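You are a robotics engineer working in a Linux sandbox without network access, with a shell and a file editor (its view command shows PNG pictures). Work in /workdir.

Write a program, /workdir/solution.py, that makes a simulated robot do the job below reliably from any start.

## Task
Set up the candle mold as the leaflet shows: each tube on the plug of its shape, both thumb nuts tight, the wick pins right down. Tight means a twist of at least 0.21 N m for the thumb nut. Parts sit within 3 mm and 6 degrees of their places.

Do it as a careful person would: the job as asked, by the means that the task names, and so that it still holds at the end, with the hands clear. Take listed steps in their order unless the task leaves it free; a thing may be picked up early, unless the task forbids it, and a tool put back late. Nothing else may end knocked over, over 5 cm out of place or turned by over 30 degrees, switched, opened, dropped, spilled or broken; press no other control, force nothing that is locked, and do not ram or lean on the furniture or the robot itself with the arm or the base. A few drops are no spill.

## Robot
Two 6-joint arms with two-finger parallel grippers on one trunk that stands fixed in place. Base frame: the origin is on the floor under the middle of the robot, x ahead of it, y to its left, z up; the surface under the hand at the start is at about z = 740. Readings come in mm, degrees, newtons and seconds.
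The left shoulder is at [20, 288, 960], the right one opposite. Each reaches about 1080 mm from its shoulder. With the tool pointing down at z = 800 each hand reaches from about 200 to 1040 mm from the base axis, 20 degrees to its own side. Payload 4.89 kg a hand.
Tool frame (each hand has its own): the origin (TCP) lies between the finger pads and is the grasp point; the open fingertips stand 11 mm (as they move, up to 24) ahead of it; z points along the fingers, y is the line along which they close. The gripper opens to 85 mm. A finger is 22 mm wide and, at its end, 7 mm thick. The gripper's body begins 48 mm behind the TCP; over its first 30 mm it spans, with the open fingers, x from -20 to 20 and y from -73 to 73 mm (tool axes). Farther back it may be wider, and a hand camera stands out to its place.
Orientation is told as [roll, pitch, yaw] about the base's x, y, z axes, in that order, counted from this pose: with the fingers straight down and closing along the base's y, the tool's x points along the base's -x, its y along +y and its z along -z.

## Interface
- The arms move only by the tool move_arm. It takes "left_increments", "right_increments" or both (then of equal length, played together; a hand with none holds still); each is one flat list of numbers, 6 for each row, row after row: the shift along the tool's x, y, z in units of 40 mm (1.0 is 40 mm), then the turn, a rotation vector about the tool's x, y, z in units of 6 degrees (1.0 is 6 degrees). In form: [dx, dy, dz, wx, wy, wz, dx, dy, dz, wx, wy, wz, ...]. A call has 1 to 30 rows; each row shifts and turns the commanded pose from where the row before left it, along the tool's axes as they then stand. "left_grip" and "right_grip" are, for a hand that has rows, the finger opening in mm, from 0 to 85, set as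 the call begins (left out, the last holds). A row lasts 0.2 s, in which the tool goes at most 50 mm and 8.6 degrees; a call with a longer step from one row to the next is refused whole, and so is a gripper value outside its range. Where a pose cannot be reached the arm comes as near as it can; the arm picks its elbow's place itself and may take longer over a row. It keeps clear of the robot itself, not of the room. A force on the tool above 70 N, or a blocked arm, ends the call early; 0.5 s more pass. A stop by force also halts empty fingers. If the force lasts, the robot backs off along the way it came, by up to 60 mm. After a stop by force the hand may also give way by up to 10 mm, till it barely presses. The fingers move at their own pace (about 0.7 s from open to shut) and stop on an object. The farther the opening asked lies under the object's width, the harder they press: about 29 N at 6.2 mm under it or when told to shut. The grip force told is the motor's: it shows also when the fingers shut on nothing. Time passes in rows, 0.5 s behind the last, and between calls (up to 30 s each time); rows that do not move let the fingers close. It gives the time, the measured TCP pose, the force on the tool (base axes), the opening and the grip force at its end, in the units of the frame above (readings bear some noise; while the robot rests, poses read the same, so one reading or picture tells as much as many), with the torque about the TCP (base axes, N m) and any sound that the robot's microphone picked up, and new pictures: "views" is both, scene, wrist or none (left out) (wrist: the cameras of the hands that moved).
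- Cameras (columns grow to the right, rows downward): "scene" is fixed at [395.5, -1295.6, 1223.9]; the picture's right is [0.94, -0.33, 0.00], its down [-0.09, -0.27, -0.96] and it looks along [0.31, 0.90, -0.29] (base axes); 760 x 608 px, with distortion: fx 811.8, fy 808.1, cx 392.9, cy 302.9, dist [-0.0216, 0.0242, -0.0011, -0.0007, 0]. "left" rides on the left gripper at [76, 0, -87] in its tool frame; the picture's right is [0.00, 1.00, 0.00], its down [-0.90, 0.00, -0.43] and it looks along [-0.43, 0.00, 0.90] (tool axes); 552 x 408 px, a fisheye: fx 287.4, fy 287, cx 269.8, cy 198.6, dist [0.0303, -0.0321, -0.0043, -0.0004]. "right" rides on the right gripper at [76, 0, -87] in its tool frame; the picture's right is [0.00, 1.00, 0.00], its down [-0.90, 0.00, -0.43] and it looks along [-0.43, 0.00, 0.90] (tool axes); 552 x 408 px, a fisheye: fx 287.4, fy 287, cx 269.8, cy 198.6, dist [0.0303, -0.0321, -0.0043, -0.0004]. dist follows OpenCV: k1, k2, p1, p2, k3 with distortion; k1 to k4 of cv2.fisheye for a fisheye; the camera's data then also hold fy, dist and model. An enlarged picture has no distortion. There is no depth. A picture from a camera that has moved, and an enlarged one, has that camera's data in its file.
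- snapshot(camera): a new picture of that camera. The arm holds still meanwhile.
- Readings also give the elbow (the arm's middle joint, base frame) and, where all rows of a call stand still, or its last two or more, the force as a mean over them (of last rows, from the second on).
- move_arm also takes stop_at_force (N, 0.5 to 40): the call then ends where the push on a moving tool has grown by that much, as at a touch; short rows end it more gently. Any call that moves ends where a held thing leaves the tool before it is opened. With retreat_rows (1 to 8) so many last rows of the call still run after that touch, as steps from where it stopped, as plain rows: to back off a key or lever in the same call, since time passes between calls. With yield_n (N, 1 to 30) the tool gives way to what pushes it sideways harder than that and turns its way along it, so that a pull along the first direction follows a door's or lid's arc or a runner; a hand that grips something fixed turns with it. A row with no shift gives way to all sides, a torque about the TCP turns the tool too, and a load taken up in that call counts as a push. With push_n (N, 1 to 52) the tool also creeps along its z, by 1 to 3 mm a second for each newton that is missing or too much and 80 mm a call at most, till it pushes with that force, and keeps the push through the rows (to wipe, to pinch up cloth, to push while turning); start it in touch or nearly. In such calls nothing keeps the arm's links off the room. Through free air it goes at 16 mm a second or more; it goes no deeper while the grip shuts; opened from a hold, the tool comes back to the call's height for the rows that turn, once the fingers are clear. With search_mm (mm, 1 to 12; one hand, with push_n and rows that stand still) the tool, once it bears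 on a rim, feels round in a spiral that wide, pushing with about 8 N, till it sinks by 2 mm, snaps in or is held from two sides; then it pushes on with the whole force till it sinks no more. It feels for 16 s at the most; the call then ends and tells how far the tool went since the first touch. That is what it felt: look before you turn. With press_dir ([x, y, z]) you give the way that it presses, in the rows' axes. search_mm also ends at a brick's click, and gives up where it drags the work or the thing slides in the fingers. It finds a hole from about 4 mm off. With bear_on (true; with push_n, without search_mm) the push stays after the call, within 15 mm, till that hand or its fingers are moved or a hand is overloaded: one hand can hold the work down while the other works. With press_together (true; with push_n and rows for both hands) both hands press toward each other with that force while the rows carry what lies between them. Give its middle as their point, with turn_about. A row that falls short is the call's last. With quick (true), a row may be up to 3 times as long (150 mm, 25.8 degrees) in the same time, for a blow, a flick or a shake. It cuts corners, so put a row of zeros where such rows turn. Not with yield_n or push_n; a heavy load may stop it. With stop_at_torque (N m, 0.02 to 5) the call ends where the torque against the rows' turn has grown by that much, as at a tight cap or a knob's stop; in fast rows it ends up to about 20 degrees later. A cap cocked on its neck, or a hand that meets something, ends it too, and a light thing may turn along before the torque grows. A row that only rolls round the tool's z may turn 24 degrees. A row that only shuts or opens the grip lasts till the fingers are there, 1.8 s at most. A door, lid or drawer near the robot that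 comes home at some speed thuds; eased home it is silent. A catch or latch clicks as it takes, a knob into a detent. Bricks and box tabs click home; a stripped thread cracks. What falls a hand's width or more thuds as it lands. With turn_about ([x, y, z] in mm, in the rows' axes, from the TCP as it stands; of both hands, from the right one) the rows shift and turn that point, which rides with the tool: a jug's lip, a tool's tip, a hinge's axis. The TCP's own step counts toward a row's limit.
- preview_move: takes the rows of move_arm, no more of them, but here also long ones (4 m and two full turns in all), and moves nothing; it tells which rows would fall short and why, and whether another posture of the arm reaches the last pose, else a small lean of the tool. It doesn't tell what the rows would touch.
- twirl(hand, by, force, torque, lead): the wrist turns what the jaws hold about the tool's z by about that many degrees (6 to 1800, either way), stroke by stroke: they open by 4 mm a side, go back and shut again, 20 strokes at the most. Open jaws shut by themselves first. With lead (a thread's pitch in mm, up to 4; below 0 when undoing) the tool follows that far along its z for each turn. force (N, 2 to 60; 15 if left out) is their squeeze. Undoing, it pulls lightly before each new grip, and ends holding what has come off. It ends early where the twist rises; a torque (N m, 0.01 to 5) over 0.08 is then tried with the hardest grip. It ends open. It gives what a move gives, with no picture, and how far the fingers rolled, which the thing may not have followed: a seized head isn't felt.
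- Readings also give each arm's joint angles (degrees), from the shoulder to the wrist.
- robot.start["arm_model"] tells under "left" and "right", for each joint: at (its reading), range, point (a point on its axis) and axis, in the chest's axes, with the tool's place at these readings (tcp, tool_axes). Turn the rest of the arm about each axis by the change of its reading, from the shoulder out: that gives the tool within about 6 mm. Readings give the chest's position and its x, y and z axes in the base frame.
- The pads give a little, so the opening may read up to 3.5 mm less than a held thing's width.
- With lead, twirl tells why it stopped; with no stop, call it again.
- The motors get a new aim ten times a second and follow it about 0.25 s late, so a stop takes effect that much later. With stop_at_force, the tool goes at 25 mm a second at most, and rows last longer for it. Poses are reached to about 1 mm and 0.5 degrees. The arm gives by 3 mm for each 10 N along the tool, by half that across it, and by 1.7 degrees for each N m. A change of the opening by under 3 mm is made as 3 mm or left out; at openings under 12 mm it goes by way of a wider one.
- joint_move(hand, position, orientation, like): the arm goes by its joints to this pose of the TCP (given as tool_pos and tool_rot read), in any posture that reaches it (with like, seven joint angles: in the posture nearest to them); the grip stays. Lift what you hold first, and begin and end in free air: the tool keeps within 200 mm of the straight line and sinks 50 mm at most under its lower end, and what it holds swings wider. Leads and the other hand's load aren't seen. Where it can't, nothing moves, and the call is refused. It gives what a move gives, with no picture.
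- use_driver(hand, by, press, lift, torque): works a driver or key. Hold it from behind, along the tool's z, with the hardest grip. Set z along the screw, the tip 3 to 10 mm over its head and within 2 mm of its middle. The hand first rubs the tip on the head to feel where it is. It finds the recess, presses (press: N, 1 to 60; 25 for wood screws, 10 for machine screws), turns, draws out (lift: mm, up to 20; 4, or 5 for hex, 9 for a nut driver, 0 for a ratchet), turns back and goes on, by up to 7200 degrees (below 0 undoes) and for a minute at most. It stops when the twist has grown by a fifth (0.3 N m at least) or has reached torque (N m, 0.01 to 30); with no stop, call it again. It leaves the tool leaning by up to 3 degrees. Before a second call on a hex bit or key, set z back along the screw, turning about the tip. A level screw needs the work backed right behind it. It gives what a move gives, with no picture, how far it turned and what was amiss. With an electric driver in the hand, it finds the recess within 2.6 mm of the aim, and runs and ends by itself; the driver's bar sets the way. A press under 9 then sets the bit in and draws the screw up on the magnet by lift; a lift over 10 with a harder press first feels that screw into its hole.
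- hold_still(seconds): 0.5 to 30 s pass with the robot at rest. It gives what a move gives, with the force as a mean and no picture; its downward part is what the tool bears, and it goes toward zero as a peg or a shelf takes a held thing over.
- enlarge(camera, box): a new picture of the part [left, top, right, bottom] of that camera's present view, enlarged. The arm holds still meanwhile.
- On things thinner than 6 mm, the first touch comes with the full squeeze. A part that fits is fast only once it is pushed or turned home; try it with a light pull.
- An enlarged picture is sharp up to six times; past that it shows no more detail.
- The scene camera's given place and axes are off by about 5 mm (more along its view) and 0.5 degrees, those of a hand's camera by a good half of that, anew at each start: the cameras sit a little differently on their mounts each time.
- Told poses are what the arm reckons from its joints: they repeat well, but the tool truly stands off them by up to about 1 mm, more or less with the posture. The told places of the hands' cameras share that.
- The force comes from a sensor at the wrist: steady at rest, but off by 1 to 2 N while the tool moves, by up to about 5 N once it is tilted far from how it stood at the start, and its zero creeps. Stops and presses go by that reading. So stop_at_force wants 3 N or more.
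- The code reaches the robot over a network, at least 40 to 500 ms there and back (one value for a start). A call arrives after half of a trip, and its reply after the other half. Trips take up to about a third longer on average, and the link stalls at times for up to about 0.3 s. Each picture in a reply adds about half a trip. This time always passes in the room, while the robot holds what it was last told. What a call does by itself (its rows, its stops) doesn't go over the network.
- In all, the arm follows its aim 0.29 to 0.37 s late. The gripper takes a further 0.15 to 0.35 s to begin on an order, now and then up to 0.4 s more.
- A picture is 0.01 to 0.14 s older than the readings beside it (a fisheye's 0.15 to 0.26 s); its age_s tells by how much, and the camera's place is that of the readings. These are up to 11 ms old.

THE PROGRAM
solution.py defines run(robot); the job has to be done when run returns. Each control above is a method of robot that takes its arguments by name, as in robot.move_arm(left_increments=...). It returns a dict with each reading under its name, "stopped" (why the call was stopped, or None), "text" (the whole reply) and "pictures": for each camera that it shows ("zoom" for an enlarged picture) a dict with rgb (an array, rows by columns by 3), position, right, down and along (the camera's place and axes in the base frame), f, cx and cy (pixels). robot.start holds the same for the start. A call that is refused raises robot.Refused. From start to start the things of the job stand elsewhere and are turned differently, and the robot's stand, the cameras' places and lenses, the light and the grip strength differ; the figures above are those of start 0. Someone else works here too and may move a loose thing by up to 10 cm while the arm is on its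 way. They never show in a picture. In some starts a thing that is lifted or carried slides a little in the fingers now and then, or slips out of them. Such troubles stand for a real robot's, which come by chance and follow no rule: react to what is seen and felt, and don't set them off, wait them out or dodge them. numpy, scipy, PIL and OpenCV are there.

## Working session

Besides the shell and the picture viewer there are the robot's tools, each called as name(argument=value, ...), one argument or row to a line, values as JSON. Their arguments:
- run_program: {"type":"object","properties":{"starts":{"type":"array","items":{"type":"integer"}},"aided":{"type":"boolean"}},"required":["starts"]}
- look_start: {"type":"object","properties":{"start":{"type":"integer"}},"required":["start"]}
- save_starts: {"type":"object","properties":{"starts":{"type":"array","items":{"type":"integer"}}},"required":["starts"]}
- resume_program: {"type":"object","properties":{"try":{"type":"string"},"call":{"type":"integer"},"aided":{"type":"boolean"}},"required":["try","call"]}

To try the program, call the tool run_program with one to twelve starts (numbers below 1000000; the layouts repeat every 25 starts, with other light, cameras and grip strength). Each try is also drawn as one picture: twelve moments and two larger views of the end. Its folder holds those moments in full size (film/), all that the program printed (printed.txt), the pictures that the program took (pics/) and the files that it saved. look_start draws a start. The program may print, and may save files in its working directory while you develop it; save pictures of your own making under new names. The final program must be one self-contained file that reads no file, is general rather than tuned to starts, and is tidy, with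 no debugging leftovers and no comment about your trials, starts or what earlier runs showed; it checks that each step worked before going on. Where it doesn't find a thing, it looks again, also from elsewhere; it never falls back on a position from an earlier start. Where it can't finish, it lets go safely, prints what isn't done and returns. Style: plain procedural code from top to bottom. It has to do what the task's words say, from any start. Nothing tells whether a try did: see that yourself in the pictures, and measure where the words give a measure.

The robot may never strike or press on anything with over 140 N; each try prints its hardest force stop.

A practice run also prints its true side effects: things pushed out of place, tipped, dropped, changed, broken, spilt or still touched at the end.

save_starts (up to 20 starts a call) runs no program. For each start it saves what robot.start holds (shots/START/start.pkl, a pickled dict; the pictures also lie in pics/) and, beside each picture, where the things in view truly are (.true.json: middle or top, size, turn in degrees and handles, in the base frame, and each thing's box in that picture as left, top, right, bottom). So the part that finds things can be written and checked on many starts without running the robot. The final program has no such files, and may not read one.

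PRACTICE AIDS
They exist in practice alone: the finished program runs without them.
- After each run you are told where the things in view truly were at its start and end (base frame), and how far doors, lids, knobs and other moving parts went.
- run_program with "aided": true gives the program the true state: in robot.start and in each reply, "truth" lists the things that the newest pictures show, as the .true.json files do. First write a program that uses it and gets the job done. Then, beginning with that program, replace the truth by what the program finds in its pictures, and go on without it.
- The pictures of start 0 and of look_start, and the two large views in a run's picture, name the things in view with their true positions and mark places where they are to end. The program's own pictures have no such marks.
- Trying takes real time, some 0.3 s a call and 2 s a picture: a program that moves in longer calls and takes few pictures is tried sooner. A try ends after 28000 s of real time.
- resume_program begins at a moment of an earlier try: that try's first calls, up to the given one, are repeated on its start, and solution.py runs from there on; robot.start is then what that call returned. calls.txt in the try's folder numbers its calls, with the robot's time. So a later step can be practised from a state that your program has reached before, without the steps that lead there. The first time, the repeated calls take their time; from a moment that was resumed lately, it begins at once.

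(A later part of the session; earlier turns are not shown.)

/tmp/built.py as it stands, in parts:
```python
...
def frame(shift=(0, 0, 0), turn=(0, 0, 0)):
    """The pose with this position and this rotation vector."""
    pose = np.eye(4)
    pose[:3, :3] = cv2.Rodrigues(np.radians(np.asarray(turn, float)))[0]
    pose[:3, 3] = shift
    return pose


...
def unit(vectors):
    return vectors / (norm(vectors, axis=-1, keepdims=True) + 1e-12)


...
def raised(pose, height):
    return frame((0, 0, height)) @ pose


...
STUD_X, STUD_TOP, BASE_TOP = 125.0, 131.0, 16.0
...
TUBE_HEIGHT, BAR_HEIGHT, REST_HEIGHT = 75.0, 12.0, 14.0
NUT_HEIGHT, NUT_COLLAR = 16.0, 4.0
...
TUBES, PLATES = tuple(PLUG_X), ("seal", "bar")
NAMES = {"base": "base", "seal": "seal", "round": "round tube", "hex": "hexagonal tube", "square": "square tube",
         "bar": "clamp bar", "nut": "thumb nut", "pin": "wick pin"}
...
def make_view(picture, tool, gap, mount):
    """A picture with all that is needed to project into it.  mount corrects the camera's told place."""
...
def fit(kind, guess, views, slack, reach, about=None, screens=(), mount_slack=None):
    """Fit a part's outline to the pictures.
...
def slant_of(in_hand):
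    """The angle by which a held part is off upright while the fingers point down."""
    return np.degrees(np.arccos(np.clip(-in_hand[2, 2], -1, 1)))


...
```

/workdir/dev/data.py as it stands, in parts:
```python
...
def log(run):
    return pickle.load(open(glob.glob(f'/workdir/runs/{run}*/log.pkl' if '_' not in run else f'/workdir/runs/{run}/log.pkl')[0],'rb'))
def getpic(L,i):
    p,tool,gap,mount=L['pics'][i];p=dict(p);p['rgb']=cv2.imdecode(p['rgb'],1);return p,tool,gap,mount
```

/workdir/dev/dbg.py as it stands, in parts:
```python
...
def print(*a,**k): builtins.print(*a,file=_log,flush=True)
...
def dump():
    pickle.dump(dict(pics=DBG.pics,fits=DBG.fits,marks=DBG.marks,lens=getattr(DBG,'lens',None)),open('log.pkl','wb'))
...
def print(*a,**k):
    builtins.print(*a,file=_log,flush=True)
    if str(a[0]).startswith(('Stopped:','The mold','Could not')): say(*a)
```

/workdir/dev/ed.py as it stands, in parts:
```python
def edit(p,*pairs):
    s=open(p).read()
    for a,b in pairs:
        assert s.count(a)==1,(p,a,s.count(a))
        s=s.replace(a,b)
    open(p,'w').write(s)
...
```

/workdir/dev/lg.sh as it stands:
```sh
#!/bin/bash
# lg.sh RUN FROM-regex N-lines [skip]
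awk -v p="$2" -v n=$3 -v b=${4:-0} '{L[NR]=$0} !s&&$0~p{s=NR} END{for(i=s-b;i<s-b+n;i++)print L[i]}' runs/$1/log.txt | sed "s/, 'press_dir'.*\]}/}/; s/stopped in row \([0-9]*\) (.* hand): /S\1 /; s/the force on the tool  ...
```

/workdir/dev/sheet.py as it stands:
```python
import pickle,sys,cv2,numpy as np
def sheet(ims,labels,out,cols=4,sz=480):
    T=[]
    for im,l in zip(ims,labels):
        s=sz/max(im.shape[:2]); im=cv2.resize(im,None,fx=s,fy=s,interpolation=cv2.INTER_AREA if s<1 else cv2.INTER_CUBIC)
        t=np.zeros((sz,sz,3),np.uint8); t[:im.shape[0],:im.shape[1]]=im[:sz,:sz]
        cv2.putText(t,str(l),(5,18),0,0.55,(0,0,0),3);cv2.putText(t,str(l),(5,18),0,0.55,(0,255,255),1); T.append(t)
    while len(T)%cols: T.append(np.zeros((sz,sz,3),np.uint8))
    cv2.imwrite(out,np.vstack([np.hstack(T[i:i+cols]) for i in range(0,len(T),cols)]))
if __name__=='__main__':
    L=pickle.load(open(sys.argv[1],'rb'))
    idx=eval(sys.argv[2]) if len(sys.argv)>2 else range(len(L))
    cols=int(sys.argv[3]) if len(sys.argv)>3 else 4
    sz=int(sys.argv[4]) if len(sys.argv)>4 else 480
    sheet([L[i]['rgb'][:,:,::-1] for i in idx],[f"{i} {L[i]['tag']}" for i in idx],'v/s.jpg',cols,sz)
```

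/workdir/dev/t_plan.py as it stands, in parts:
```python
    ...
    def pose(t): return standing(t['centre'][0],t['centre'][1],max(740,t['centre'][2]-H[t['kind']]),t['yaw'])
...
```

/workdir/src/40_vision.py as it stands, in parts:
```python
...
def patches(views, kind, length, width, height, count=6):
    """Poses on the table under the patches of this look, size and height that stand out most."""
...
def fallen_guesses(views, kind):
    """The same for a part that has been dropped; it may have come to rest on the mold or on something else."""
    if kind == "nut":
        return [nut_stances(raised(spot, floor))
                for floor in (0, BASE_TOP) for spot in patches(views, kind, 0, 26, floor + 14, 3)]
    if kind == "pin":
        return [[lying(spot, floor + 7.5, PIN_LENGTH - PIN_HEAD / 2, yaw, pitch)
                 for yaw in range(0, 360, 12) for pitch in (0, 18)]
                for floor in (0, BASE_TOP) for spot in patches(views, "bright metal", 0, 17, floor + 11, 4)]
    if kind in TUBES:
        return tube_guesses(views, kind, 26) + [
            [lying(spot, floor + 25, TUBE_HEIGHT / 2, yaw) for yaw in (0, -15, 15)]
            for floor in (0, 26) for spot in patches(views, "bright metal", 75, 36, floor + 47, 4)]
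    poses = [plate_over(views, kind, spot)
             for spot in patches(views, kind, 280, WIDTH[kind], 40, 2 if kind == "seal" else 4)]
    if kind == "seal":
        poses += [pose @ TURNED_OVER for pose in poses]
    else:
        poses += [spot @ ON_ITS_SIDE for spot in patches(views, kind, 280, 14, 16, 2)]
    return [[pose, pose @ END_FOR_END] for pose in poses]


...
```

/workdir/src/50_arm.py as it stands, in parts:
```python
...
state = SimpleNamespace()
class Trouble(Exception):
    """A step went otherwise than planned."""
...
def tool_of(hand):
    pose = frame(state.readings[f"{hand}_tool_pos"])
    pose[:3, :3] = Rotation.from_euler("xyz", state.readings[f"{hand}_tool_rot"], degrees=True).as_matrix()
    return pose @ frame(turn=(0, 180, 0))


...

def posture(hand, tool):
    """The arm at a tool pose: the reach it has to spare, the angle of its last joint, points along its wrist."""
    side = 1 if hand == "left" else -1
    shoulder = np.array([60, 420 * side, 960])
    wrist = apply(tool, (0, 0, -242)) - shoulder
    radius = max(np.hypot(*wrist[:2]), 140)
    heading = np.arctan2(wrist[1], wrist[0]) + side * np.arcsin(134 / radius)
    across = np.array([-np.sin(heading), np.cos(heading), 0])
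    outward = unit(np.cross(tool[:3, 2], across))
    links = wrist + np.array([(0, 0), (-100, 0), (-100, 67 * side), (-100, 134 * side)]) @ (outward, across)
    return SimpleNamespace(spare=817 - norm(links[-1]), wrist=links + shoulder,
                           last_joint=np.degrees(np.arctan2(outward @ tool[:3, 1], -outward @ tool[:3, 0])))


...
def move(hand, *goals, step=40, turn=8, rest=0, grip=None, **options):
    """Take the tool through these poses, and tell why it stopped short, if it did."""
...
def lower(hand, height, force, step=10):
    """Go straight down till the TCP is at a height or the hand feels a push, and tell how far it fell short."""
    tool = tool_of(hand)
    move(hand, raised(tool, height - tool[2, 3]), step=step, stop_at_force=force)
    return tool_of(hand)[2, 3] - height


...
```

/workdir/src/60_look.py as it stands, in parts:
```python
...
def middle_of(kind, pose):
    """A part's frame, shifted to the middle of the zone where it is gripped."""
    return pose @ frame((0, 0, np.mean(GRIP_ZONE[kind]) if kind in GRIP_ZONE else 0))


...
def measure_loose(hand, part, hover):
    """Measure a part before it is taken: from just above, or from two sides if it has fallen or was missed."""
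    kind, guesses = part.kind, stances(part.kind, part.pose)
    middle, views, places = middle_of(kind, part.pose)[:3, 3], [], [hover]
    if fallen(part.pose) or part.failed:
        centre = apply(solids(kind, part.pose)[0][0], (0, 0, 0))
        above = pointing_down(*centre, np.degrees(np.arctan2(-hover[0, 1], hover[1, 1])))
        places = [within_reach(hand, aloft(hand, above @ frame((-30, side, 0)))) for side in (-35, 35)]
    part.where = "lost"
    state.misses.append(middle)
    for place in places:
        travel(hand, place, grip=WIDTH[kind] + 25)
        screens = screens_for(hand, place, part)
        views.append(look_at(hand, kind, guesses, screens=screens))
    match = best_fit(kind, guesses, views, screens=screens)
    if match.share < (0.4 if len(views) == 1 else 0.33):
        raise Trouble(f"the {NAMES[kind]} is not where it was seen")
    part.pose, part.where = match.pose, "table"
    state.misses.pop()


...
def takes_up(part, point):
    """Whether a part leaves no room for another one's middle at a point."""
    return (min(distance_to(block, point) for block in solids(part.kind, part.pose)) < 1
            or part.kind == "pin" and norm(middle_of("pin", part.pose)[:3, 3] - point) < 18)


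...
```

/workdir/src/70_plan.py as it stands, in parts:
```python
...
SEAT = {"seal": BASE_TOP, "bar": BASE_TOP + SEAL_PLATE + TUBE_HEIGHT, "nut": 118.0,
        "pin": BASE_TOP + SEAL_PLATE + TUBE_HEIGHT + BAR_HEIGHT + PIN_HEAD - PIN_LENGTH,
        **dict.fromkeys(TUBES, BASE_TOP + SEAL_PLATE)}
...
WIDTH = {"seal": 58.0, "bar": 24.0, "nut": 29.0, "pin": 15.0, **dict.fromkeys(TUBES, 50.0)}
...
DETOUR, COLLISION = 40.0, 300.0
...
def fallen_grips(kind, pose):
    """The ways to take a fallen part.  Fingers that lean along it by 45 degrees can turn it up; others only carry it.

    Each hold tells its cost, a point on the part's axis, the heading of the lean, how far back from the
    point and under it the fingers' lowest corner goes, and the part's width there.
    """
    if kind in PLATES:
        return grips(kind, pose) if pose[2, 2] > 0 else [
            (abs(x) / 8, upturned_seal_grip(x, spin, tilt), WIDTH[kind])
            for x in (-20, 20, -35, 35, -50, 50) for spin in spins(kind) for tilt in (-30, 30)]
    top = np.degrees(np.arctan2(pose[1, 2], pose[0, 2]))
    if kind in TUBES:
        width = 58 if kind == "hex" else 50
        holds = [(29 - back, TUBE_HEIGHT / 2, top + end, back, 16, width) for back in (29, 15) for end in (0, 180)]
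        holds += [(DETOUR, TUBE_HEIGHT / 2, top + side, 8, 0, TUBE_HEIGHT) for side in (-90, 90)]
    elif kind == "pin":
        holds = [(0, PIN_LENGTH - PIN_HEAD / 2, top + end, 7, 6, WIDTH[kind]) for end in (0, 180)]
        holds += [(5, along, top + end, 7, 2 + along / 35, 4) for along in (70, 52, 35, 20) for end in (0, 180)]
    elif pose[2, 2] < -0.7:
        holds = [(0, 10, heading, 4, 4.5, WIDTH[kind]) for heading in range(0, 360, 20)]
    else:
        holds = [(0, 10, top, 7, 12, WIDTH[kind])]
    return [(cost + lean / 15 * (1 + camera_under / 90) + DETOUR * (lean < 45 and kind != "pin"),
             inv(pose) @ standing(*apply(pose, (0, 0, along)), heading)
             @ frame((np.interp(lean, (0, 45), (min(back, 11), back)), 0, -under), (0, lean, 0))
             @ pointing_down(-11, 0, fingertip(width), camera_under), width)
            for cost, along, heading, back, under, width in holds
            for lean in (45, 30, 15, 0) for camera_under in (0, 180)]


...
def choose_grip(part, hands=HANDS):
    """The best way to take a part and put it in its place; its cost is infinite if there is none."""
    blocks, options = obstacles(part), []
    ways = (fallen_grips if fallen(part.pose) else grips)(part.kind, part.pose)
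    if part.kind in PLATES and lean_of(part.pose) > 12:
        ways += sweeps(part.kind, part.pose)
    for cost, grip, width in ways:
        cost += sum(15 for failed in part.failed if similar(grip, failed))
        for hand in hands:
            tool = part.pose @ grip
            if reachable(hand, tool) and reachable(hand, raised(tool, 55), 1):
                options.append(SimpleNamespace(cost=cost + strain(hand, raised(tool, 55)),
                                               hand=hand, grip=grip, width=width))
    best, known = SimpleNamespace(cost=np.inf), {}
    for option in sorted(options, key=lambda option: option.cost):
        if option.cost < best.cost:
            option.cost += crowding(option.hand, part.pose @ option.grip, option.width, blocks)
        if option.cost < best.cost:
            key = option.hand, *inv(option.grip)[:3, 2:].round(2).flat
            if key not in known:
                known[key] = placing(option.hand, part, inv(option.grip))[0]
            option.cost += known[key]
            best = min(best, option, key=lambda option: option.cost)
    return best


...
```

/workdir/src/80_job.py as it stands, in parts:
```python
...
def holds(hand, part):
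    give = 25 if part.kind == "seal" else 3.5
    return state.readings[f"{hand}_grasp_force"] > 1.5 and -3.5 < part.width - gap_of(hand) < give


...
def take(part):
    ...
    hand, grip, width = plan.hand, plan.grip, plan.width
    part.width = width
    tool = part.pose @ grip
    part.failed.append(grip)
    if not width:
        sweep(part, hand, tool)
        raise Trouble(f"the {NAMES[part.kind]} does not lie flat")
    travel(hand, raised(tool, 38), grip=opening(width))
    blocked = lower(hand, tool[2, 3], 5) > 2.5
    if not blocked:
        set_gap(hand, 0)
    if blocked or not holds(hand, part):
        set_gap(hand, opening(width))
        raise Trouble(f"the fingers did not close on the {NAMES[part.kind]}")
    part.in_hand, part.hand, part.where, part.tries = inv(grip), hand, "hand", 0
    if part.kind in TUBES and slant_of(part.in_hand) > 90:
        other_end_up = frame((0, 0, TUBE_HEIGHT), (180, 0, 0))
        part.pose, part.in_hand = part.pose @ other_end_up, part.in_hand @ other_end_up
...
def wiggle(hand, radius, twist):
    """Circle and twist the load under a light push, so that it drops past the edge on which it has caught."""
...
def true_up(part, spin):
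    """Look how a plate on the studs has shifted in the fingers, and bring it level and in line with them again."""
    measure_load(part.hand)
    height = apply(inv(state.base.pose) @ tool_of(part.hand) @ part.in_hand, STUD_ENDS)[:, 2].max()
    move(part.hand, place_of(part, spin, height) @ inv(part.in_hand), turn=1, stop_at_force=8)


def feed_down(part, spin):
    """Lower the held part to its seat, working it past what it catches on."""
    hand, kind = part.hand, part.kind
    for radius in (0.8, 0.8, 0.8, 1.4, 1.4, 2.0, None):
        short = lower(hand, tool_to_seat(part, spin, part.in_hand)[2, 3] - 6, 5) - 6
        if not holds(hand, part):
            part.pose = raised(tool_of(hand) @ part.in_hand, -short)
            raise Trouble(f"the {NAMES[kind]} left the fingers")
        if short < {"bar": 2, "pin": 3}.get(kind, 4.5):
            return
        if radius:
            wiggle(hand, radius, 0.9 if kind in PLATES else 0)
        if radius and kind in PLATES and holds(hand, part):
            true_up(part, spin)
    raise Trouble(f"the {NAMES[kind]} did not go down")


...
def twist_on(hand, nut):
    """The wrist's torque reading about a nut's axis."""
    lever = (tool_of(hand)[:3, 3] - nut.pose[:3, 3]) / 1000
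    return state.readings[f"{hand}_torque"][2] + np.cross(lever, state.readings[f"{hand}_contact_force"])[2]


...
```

View /workdir/v/s.jpg

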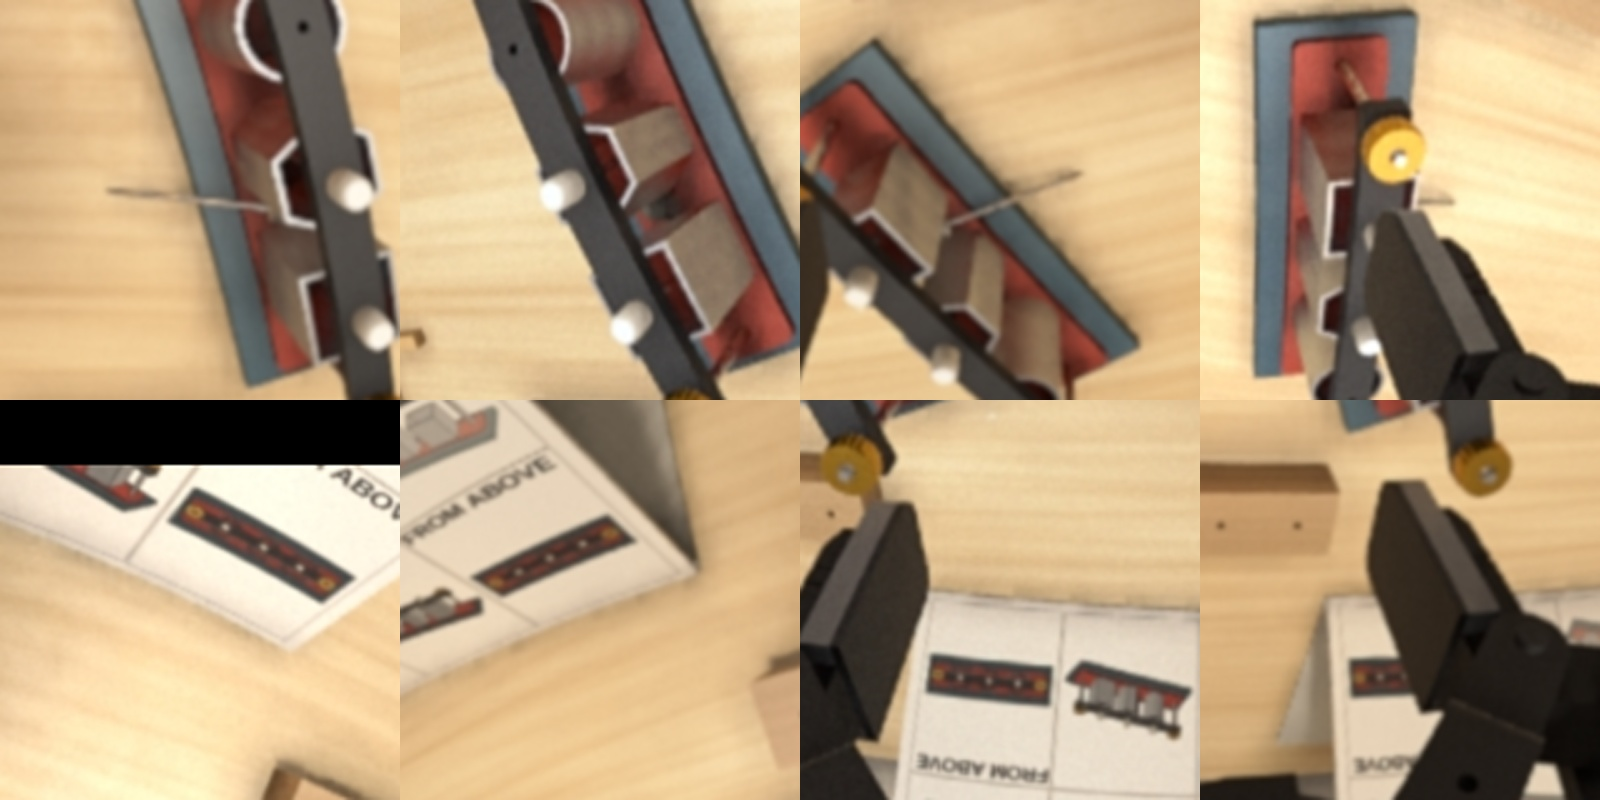

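```bash
cd /workdir && python3 - <<'E'
import sys;sys.path.insert(0,'dev')
from ed import *
edit('src/40_vision.py',
('''                for floor in (0, BASE_TOP) for spot in patches(views, kind, 0, 26, floor + 14, 3)]''',
 '''                for floor in (0, BASE_TOP, SEAT["bar"] + BAR_HEIGHT)
                for spot in patches(views, kind, 0, 26, floor + 14, 4)]'''))
edit('src/50_arm.py',
('''def posture(hand, tool):''','''def force_on(hand):
    return np.array(state.readings[f"{hand}_contact_force"])


def posture(hand, tool):'''))
edit('src/60_look.py',
('''            or part.kind == "pin" and norm(middle_of("pin", part.pose)[:3, 3] - point) < 18)''',
 '''            or part.kind in ("pin", "nut") and norm(middle_of(part.kind, part.pose)[:3, 3] - point) < 19)'''))
edit('src/70_plan.py',
('''        holds = [(0, 10, top, 7, 12, WIDTH[kind])]
''','''        holds = [(0, 10, top, 7, 12, WIDTH[kind])]
        holds += [(DETOUR, NUT_HEIGHT / 2, top + side, 8, -1, NUT_HEIGHT) for side in (-90, 90)]
'''),
("sum(15 for failed in","sum(25 for failed in"))
edit('src/80_job.py',
('''        part.where = "lost"
        raise Trouble(f"the {NAMES[part.kind]} is out of reach")''','''        part.where = "lost"
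        state.misses.append(middle_of(part.kind, part.pose)[:3, 3])
        raise Trouble(f"the {NAMES[part.kind]} is out of reach")'''),
("    blocked = lower(hand, tool[2, 3], 5) > 2.5\n","    blocked = lower(hand, tool[2, 3], 5) > (7 if part.kind in TUBES else 2.5)\n"),
('''    hand, kind = part.hand, part.kind
    for radius in (0.8, 0.8, 0.8, 1.4, 1.4, 2.0, None):
''','''    hand, kind = part.hand, part.kind
    idle = force_on(hand)
    for radius in (0.8, 0.8, 0.8, 1.4, 1.4, 2.0) * (2 if kind == "pin" else 1) + (None,):
'''),
('''        if radius:
            wiggle(hand, radius, 0.9 if kind in PLATES else 0)
        if radius and kind in PLATES and holds(hand, part):
            true_up(part, spin)
''','''        if not radius:
            break
        wiggle(hand, radius, 0.9 if kind in PLATES else 0)
        side_push = (force_on(hand) - idle)[:2]
        if kind in PLATES and holds(hand, part):
            true_up(part, spin)
        elif kind == "pin" and norm(side_push) > 2:
            # A pin that is held beside its hole binds in it, and pushes the hand the way it has to go.
            move(hand, frame((*unit(side_push) * 1.5, 5)) @ tool_of(hand))
'''),
('''np.cross(lever, state.readings[f"{hand}_contact_force"])[2]''','''np.cross(lever, force_on(hand))[2]'''))
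E
python3 dev/build.py 053_start107:438 dev/dbg.py dev/e1.py
```

```text
(no output)
```

resume_program(
  try="053_start107",
  call=438,
)

```text
start 107: the program ran to its end; ended at 1325 s after 152 calls; force stops 0; side effects: none; picture: runs/054_start107/film.png
truly, at the start (base frame, mm): mold base middle [766.0, -48.0, 805.0], turned -103.0 degrees; mold seal middle [906.0, -397.0, 762.0], turned 6.0 degrees; round mold tube middle [900.0, 217.0, 777.0], turned 104.0 degrees; hexagonal mold tube middle [803.0, 156.0, 777.0], turned 87.0 degrees; square mold tube middle [952.0, 77.0, 777.0], turned 122.0 degrees; clamp bar middle [878.0, -597.0, 746.0], turned 131.0 degrees; wick pin middle [905.0, -206.0, 802.0], turned -74.0 degrees; wick pin middle [916.0, -256.0, 802.0], turned -74.0 degrees; wick pin middle [931.0, -302.0, 802.0], turned -74.0 degrees; thumb nut middle [666.0, -278.0, 748.0], turned -67.0 degrees; thumb nut middle [783.0, -316.0, 748.0], turned 96.0 degrees; pin block middle [918.0, -255.0, 758.0], turned -74.0 degrees; parts rest middle [909.0, -428.0, 747.0], turned 6.0 degrees
truly, at the end (base frame, mm): mold base middle [766.0, -48.0, 805.0], turned -103.0 degrees; mold seal middle [766.0, -48.0, 764.0], turned 77.0 degrees; round mold tube middle [751.0, -117.0, 801.0], turned 46.0 degrees; hexagonal mold tube middle [767.0, -49.0, 801.0], turned 17.0 degrees; square mold tube middle [782.0, 19.0, 801.0], turned 77.0 degrees; clamp bar middle [766.0, -48.0, 845.0], turned -103.0 degrees; wick pin middle [781.0, 20.0, 814.0], turned -42.0 degrees; wick pin middle [766.0, -47.0, 814.0], turned -57.0 degrees; wick pin middle [751.0, -115.0, 814.0], turned 3.0 degrees; thumb nut middle [794.0, 74.0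, 859.0], turned -112.0 degrees; thumb nut middle [738.0, -170.0, 859.0], turned 141.0 degrees
t985 wick pin's point did not meet bar | t1107 wick pin did not go down | lay pin | The mold is set up.
```

```bash
cd /workdir; dev/lg.sh 054_start107 'mark 438' 75 0 | cut -c1-135
```

```text
== mark 438 pin t=971 real=0
 fit#1 bar pics[0] share 0.85 [768.23 -48. 838.99 -0. -0. -102.84] d [0.16 0.69 -0.01 -0. -0. 0.05]
 fit#2 whole pin pics[1] share 0.78 [816.77 -132.15 884.75 2.14 0.85 76.67] d [-1.89 4.95 0.24 2.1 0.87 -0.49]
 in hand [59.1 -2.58 102.52 -140.86 -1.18 89.75] gap 14.4 35.6
 TROUBLE t985 n446 the wick pin's point did not meet the bar
== mark 449 pin t=990 real=36
 fit#4 bar pics[2] share 0.83 [767.92 -48.05 838.87 -0.01 -0. -102.85] d [0.12 -0.28 -0.13 -0.01 -0. -0.01]
 fit#6 whole pin pics[3] share 0.75 [816.07 -130.01 884.57 2.16 -0.14 77.7 ] d [0.52 5.22 0.47 2.32 -0.28 0.19]
 in hand [62.85 -2. 98.87 -138.54 -0.84 89.78] gap 14.4 35.6
 t1003 left {'saf': 3} [737.4, -100.2, 966.8] F [0.9, -3.7, -0.5] M [0.3, -0.05, 0.28] gap 14.4 35.7 S9 
 fit#8 whole pin pics[3] share 0.76 [815.17 -129.79 884.46 2.91 -0.16 77.7 ] d [0.02 0.93 0.01 0.76 -0.02 -0. ]
 gauged [63.64 -1.97 98.36 -137.78 -0.83 89.79]
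 hover [-70.09 -0.38 119.47 -0.19 0.16 -0.11]
 t1010 left {'saf': 5} [734.3, -111.7, 966.4] F [0.7, -4.0, 0.0] M [0.33, -0.07, 0.32] gap 14.4 35.9 S3 
 t1016 left {'push_n': 4} [734.1, -111.6, 966.3] F [-0.1, -4.0, 4.0] M [0.34, -0.16, 0.32] gap 14.4 36.3 
 t1018 left {'saf': 5} [734.2, -111.7, 966.2] F [0.6, -4.0, 0.1] M [0.34, -0.1, 0.33] gap 14.4 35.8 S2 
 t1024 left {'push_n': 4} [734.4, -111.8, 966.0] F [0.6, -3.5, 4.3] M [0.33, -0.1, 0.27] gap 14.4 35.6 
 t1025 left {'saf': 5} [734.4, -111.7, 965.9] F [1.0, -3.8, 0.0] M [0.29, -0.13, 0.26] gap 14.4 35.5 S2 
 t1031 left {'push_n': 4} [732.9, -112.1, 928.5] F [-1.1, -4.6, 2.3] M [0.27, -0.03, 0.32] gap 14.4 36.2 
 t1033 left {'saf': 5} [731.7, -113.1, 926.3] F [-0.9, -3.5, -3.6] M [0.25, -0.05, 0.25] gap 14.4 35.7 S2 
 t1039 left {'push_n': 4} [731.7, -112.7, 924.9] F [-4.0, -3.5, 1.7] M [0.24, -0.07, 0.29] gap 14.4 35.7 
 t1042 left {'saf': 5} [730.6, -112.9, 923.6] F [-1.1, -3.6, -3.4] M [0.28, 0.05, 0.26] gap 14.4 35.5 S2 
 t1047 left {'push_n': 4} [730.1, -112.5, 921.5] F [-3.2, -3.5, 3.9] M [0.27, 0.03, 0.28] gap 14.4 35.6 
 t1050 left {'saf': 5} [729.0, -112.5, 921.0] F [-1.1, -3.1, -2.8] M [0.29, 0.03, 0.24] gap 14.4 35.6 S2 
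 t1056 left {'push_n': 4} [727.6, -112.9, 915.0] F [-5.2, -2.4, 2.8] M [0.19, 0.01, 0.21] gap 14.4 35.3 
 t1058 left {'saf': 5} [726.8, -111.9, 913.3] F [-2.5, -4.0, -3.5] M [0.28, -0.06, 0.29] gap 14.4 36.0 S2 
 t1064 left {'push_n': 4} [726.8, -112.1, 911.9] F [-5.0, -2.9, 4.5] M [0.31, -0.13, 0.32] gap 14.4 35.9 
 t1066 left {'saf': 5} [725.9, -112.1, 910.2] F [-1.7, -3.3, -2.6] M [0.31, 0.1, 0.26] gap 14.4 36.3 S2 
 t1072 left {'push_n': 4} [725.2, -111.8, 905.3] F [-5.5, -2.7, 3.8] M [0.34, -0.17, 0.32] gap 14.4 35.5 
 t1075 left {'saf': 5} [724.7, -111.8, 904.3] F [-0.1, -3.8, -1.4] M [0.38, 0.03, 0.31] gap 14.4 35.9 S2 
 t1080 left {'push_n': 4} [723.5, -112.0, 896.7] F [-4.6, -2.4, 3.3] M [0.3, -0.09, 0.29] gap 14.4 36.0 
 t1083 left {'saf': 5} [723.1, -111.8, 894.6] F [0.1, -4.1, -1.9] M [0.41, 0.0, 0.33] gap 14.4 36.1 S2 
 t1089 left {'push_n': 4} [721.9, -112.4, 882.0] F [-5.1, -2.4, 3.6] M [0.3, -0.03, 0.26] gap 14.4 35.5 
 t1091 left {'saf': 5} [721.9, -112.0, 882.0] F [-0.6, -3.9, -1.8] M [0.27, -0.1, 0.3] gap 14.4 35.6 S2 
 t1097 left {'push_n': 4} [721.8, -111.5, 881.7] F [-0.4, -3.1, 3.8] M [0.28, 0.05, 0.23] gap 14.4 36.0 
 t1098 left {'saf': 5} [721.9, -111.6, 881.6] F [0.3, -3.8, -1.0] M [0.26, -0.08, 0.24] gap 14.4 36.0 S2 
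 t1104 left {'push_n': 4} [721.8, -111.8, 881.4] F [-1.5, -3.6, 2.7] M [0.24, 0.03, 0.26] gap 14.4 35.6 
 t1107 left {'saf': 5} [721.4, -111.3, 881.8] F [2.2, -4.1, -1.5] M [0.27, -0.05, 0.25] gap 14.4 35.1 S2 
 TROUBLE t1107 n496 the wick pin did not go down
== mark 499 pin t=1115 real=371
 spot [586.66 -90.55 767.06 -179.21 -44.77 88.67] [586. 23.92 742.07 87. 1. -0.05]
 t1142 left {'saf': 4} [587.2, -90.4, 764.6] F [3.4, -1.9, 0.4] M [0.28, 0.4, 0.27] gap 14.4 35.8 S4 
 t1143 left {'left_grip': 27.0} [587.2, -90.4, 764.6] F [3.4, -2.2, -0.4] M [0.27, 0.41, 0.27] gap 27.2 0.1 
pin grip 6.5 left 15.0 [586.6 -94.64 763.85 180. -45. 89.92]
 fit#26 pin pics[4, 5] share 0.65 [589.72 24.52 741.92 86.03 0.81 -0.8 ] d [2.92 2.52 -0.35 -0.89 -0.67 -0.05]
pin grip 6.4 left 15.0 [588.19 -94.06 767.92 -180. -45. 89.26]
 t1164 left {'left_grip': 0.0} [587.5, -94.2, 767.6] F [3.5, -2.2, -0.6] M [0.29, 0.41, 0.25] gap 14.4 35.4 
 fit#28 whole pin pics[6] share 0.87 [589.14 22.33 904.28 87.79 1.04 0.01] d [-0.98 2.86 1.44 1.55 1. -0.09]
 in hand [66.7 -0.94 99.26 -137.42 -1.35 90.02] gap 14.4 36.2
 fit#30 bar pics[7] share 0.89 [768.09 -48.03 838.87 -0.01 0. -102.68] d [-0.06 0.18 -0.13 -0.01 0. 0.17]
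 fit#32 whole pin pics[8] share 0.62 [821.73 -133.63 885.13 -0.75 0.15 46.91] d [-0.42 -1.85 0.64 -0.73 -0.09 -0.23]
 in hand [64.9 -1.38 100.03 -138.16 -1.44 90.25] gap 14.4 35.6
 t1190 left {'saf': 3} [740.6, -93.3, 970.6] F [-0.3, -3.4, 0.4] M [0.25, -0.13, 0.24] gap 14.4 35.6 S9 
 fit#56 whole pin pics[8] share 0.62 [823.5 -135.43 883.34 0.92 0.16 46.91] d [-0.1 -2.52 0.06 1.67 0. 0. ]
 gauged [64.26 -1.56 103.06 -136.49 -1.45 90.25]
 hover [-69.99 -0.42 118.32 -0.19 0.07 -30.24]
 t1200 left {'saf': 5} [734.9, -100.5, 884.2] F [0.4, -4.8, -0.5] M [0.21, -0.18, 0.28] gap 14.4 35.5 S11 
 t1205 left {'push_n': 4} [735.5, -100.7, 877.7] F [1.1, -6.8, 0.8] M [0.19, -0.21, 0.29] gap 14.4 35.9 
 t1208 left {'saf': 5} [735.7, -101.2, 877.0] F [-0.7, -3.4, -0.2] M [0.24, -0.15, 0.28] gap 14.4 36.0 S2 
 touch [-70.93 -1.77 18.22 -0.19 0.07 -30.24]
 t1210 left {'left_grip': 27.0} [735.6, -101.2, 877.0] F [-0.9, -3.3, -1.1] M [0.25, -0.13, 0.28] gap 27.2 0.2 
 fit#58 pin pics[9] share 0.54 [753.15 -116.64 757.23 0.19 0.09 47.32] d [0.06 -0.54 -0.63 0.19 0.09 0. ]
== mark 535 pin t=1212 real=544
pin grip 2.5 right 15.0 [913.48 -255.22 865.48 -179.89 1.62 -179.99]
 fit#60 pin pics[10] share 0.78 [917.5 -255.48 745.94 0.32 -1.39 0.01] d [0.64 -0.03 0.59 0.43 0.23 0. ]
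 t1230 right {'right_grip': 0.0} [914.6, -256.3, 866.4] F [0.1, 0.0, 0.7] M [-0.06, 0.03, 0.04] gap 14.4 35.4 
 fit#80 whole pin pics[11] share 0.74 [918.38 -254.68 895.57 0.51 -0.57 -0.19] d [0.4 -0.26 -3.9 -0.09 1.13 -0. ]
 in hand [-0.4 -0.26 124.1 179.91 -1.13 -180. ] gap 14.4 35.5
 fit#86 bar pics[12] share 0.85 [765.45 -47.24 839.05 -0. -0. -102.68] d [-0.19 -2.74 0.05 -0. -0. 0. ]
 fit#88 whole pin pics[13] share 0.78 [833.8 -64.14 884.04 -0.45 0. 17.08] d [-0.33 -0.27 -0.29 -0.06 0.07 -0.01]
 in hand [-0.07 -0.53 124.39 179.85 -1.2 -179.99] gap 14.4 36.5
 t1254 right {'saf': 3} [761.2, -59.4, 971.3] F [0.2, 0.0, 1.1] M [-0.04, 0.03, 0.02] gap 14.4 36.5 S10 
 fit#90 whole pin pics[13] share 0.75 [832.34 -64.57 888.13 -0.4 -0.64 17.09] d [-1.53 0.02 -0.01 0.05 -0.64 -0. ]
 gauged [1.37 -0.53 120.27 179.9 -0.56 -179.99]
 hover [-0.27 -0.16 119.57 -0.1 -0.04 -59.93]
```

```bash
cd /workdir && cat dev/draw.py | head -40; python3 dev/draw.py 054_start107 "[2,6,8,28,32,56]"
```

```text
import sys;sys.path.insert(0,'/workdir/dev')
from data import *
from sheet import sheet
load(globals())
def overlay(view,kind,pose,screens=(),size=520,crop=True):
    im=np.clip(view.image,0,255).astype(np.uint8)[:,:,::-1]
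    e=find_edges(view,kind,pose,.6,screens)
    if e is None: return im
    u=project(view,e.points);lo=np.maximum(u.min(0)-12,0).astype(int);hi=(u.max(0)+12).astype(int)
    if not crop: lo=np.array([0,0]);hi=np.array(im.shape[1::-1])
    im=im[lo[1]:hi[1],lo[0]:hi[0]];k=size/max(im.shape[:2]);im=cv2.resize(im,None,fx=k,fy=k,interpolation=cv2.INTER_CUBIC)
    j=np.arange(len(u)),(e.clarity/(1+(e.offset/(.1+.5*e.grain[:,None]))**2)**2).argmax(1)
    for p,o,g,c in zip((u-lo+.5)*k,e.offset[j],e.grain,e.clarity[j]):
        cv2.circle(im,(int(p[0]),int(p[1])),1,(0,255,0) if c>0 and abs(o)<.1+.5*g else (255,255,0) if c>0 and abs(o)<.3+1.5*g else (0,0,255),-1)
    return im
if __name__=='__main__':
    L=log(sys.argv[1]);ims=[];lab=[]
    for n in eval(sys.argv[2]):
        F=L['fits'][n]
        for i in F['views']:
            p,tool,gap,mount=getpic(L,i);v=make_view(p,tool,gap,F['mount']@mount)
            ims.append(overlay(v,F['kind'],F['pose'],F['screens'],crop=False));lab.append(f"f{n} p{i} {F['kind']} {F['share']:.2f}")
    sheet(ims,lab,'/workdir/v/s.jpg',min(3,len(ims)),520)
```

View /workdir/v/s.jpg

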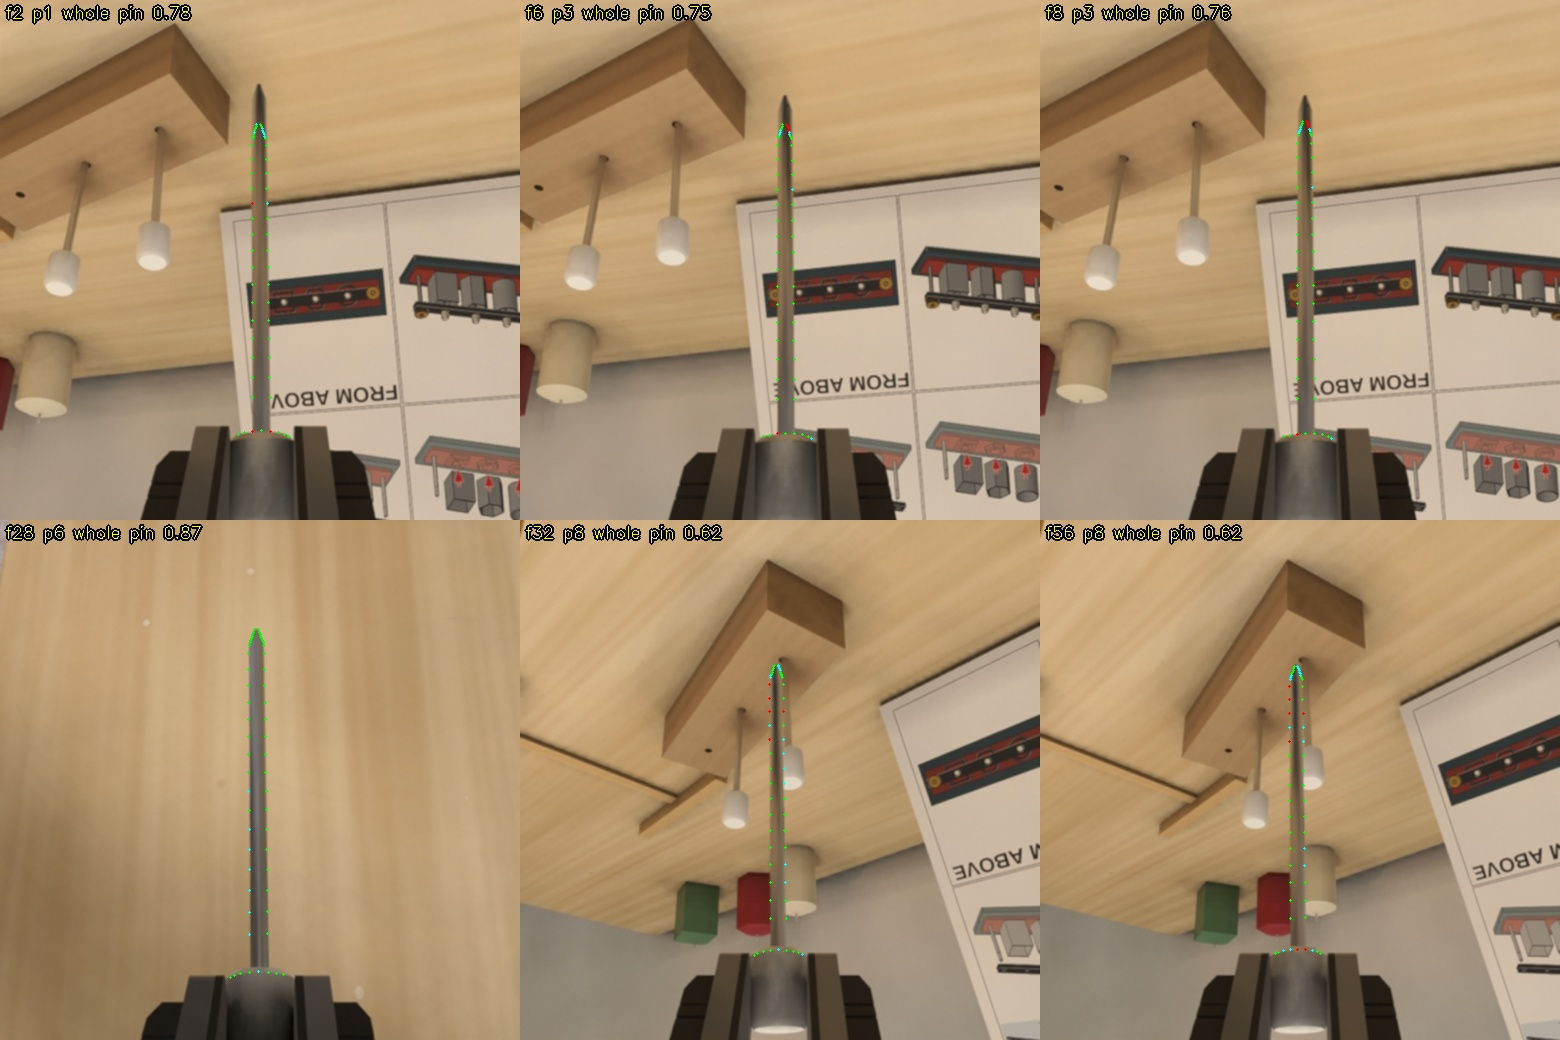

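```bash
cd /workdir && cat > dev/t_tip.py <<'E'
import sys,time;sys.path.insert(0,'dev')
from draw import *
import draw
out=[]
for r in sorted(glob.glob('runs/05[134]_*'))[int(sys.argv[1])::2]:
    L=log(r[5:]);by={}
    for n,F in enumerate(L['fits']):
        if F['kind']=='whole pin' and abs(F['slack'][0]-3)<1e-6 or F['kind']=='whole pin' and abs(F['slack'][0]-1.5)<1e-6: by.setdefault(F['views'][0],[]).append(F)
    for i,Fs in by.items():
        v=make_view(*getpic(L,i));old=max(Fs,key=lambda F:F['share']);g0=Fs[0]['guess'];tool=v.tool
        head=tool.copy();head[:3,3]=middle_of('pin',g0)[:3,3]
        ms=[fit('whole pin',raised(head@frame(turn=(0,t,0))@inv(head)@g0,-s),[v],np.array((3,1,3,3,3,1))*k,6*k,tool) for t in (0,-4,4,-8,8,-12,12) for s in (0,5) for k in (1,.5)]
        m=max(ms,key=lambda m:m.share)
        eye=v.camera[:3,3];d=np.degrees(np.arccos(min(1,unit(m.pose[:3,3]-eye)@unit(old['pose'][:3,3]-eye))))*2.6
        print(r[5:],i,f"old {old['share']:.2f} new {m.share:.2f} tip {d:.1f}mm slant {slant_of(inv(tool)@m.pose):.0f}",flush=True)
        if d>1: out.append((r[5:],i,old['pose'],m.pose,old['share'],m.share))
pickle.dump(out,open(f'/tmp/tip{sys.argv[1]}.pkl','wb'))
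E
(python3 dev/t_tip.py 0 > /tmp/tip0.txt &  python3 dev/t_tip.py 1 > /tmp/tip1.txt; wait); cat /tmp/tip[01].txt | wc -l; cat /tmp/tip[01].txt | awk '$8+0>1'; cat /tmp/tip[01].txt | awk '{print int($6*20)/20, ($10>25)}' | sort | uniq -c | tr '\n' ';'
```

```text
133
051_start94 88 old 0.70 new 0.84 tip 12.4mm slant 11
054_start107 1 old 0.78 new 0.79 tip 7.9mm slant 48
054_start107 3 old 0.75 new 0.83 tip 5.7mm slant 48
054_start107 8 old 0.62 new 0.64 tip 15.0mm slant 28
053_start107 91 old 0.77 new 0.81 tip 2.4mm slant 34
053_start107 93 old 0.75 new 0.77 tip 4.4mm slant 48
053_start107 95 old 0.78 new 0.85 tip 6.5mm slant 55
053_start107 100 old 0.76 new 0.79 tip 2.4mm slant 35
053_start107 104 old 0.76 new 0.81 tip 2.5mm slant 44
053_start107 111 old 0.76 new 0.77 tip 2.9mm slant 38
053_start107 113 old 0.73 new 0.78 tip 9.8mm slant 52
053_start111 171 old 0.69 new 0.73 tip 2.8mm slant 36
053_start111 173 old 0.77 new 0.88 tip 4.0mm slant 47
053_start111 180 old 0.76 new 0.71 tip 3.7mm slant 37
      1 0.45 1;      1 0.6 0;      2 0.6 1;      5 0.65 0;      3 0.65 1;      7 0.7 0;      4 0.7 1;     10 0.75 0;      8 0.75 1;      9 0.8 0;      8 0.8 1;     16 0.85 0;      8 0.85 1;     23 0.9 0;      8 0.9 1;     20 0.95 0;
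```

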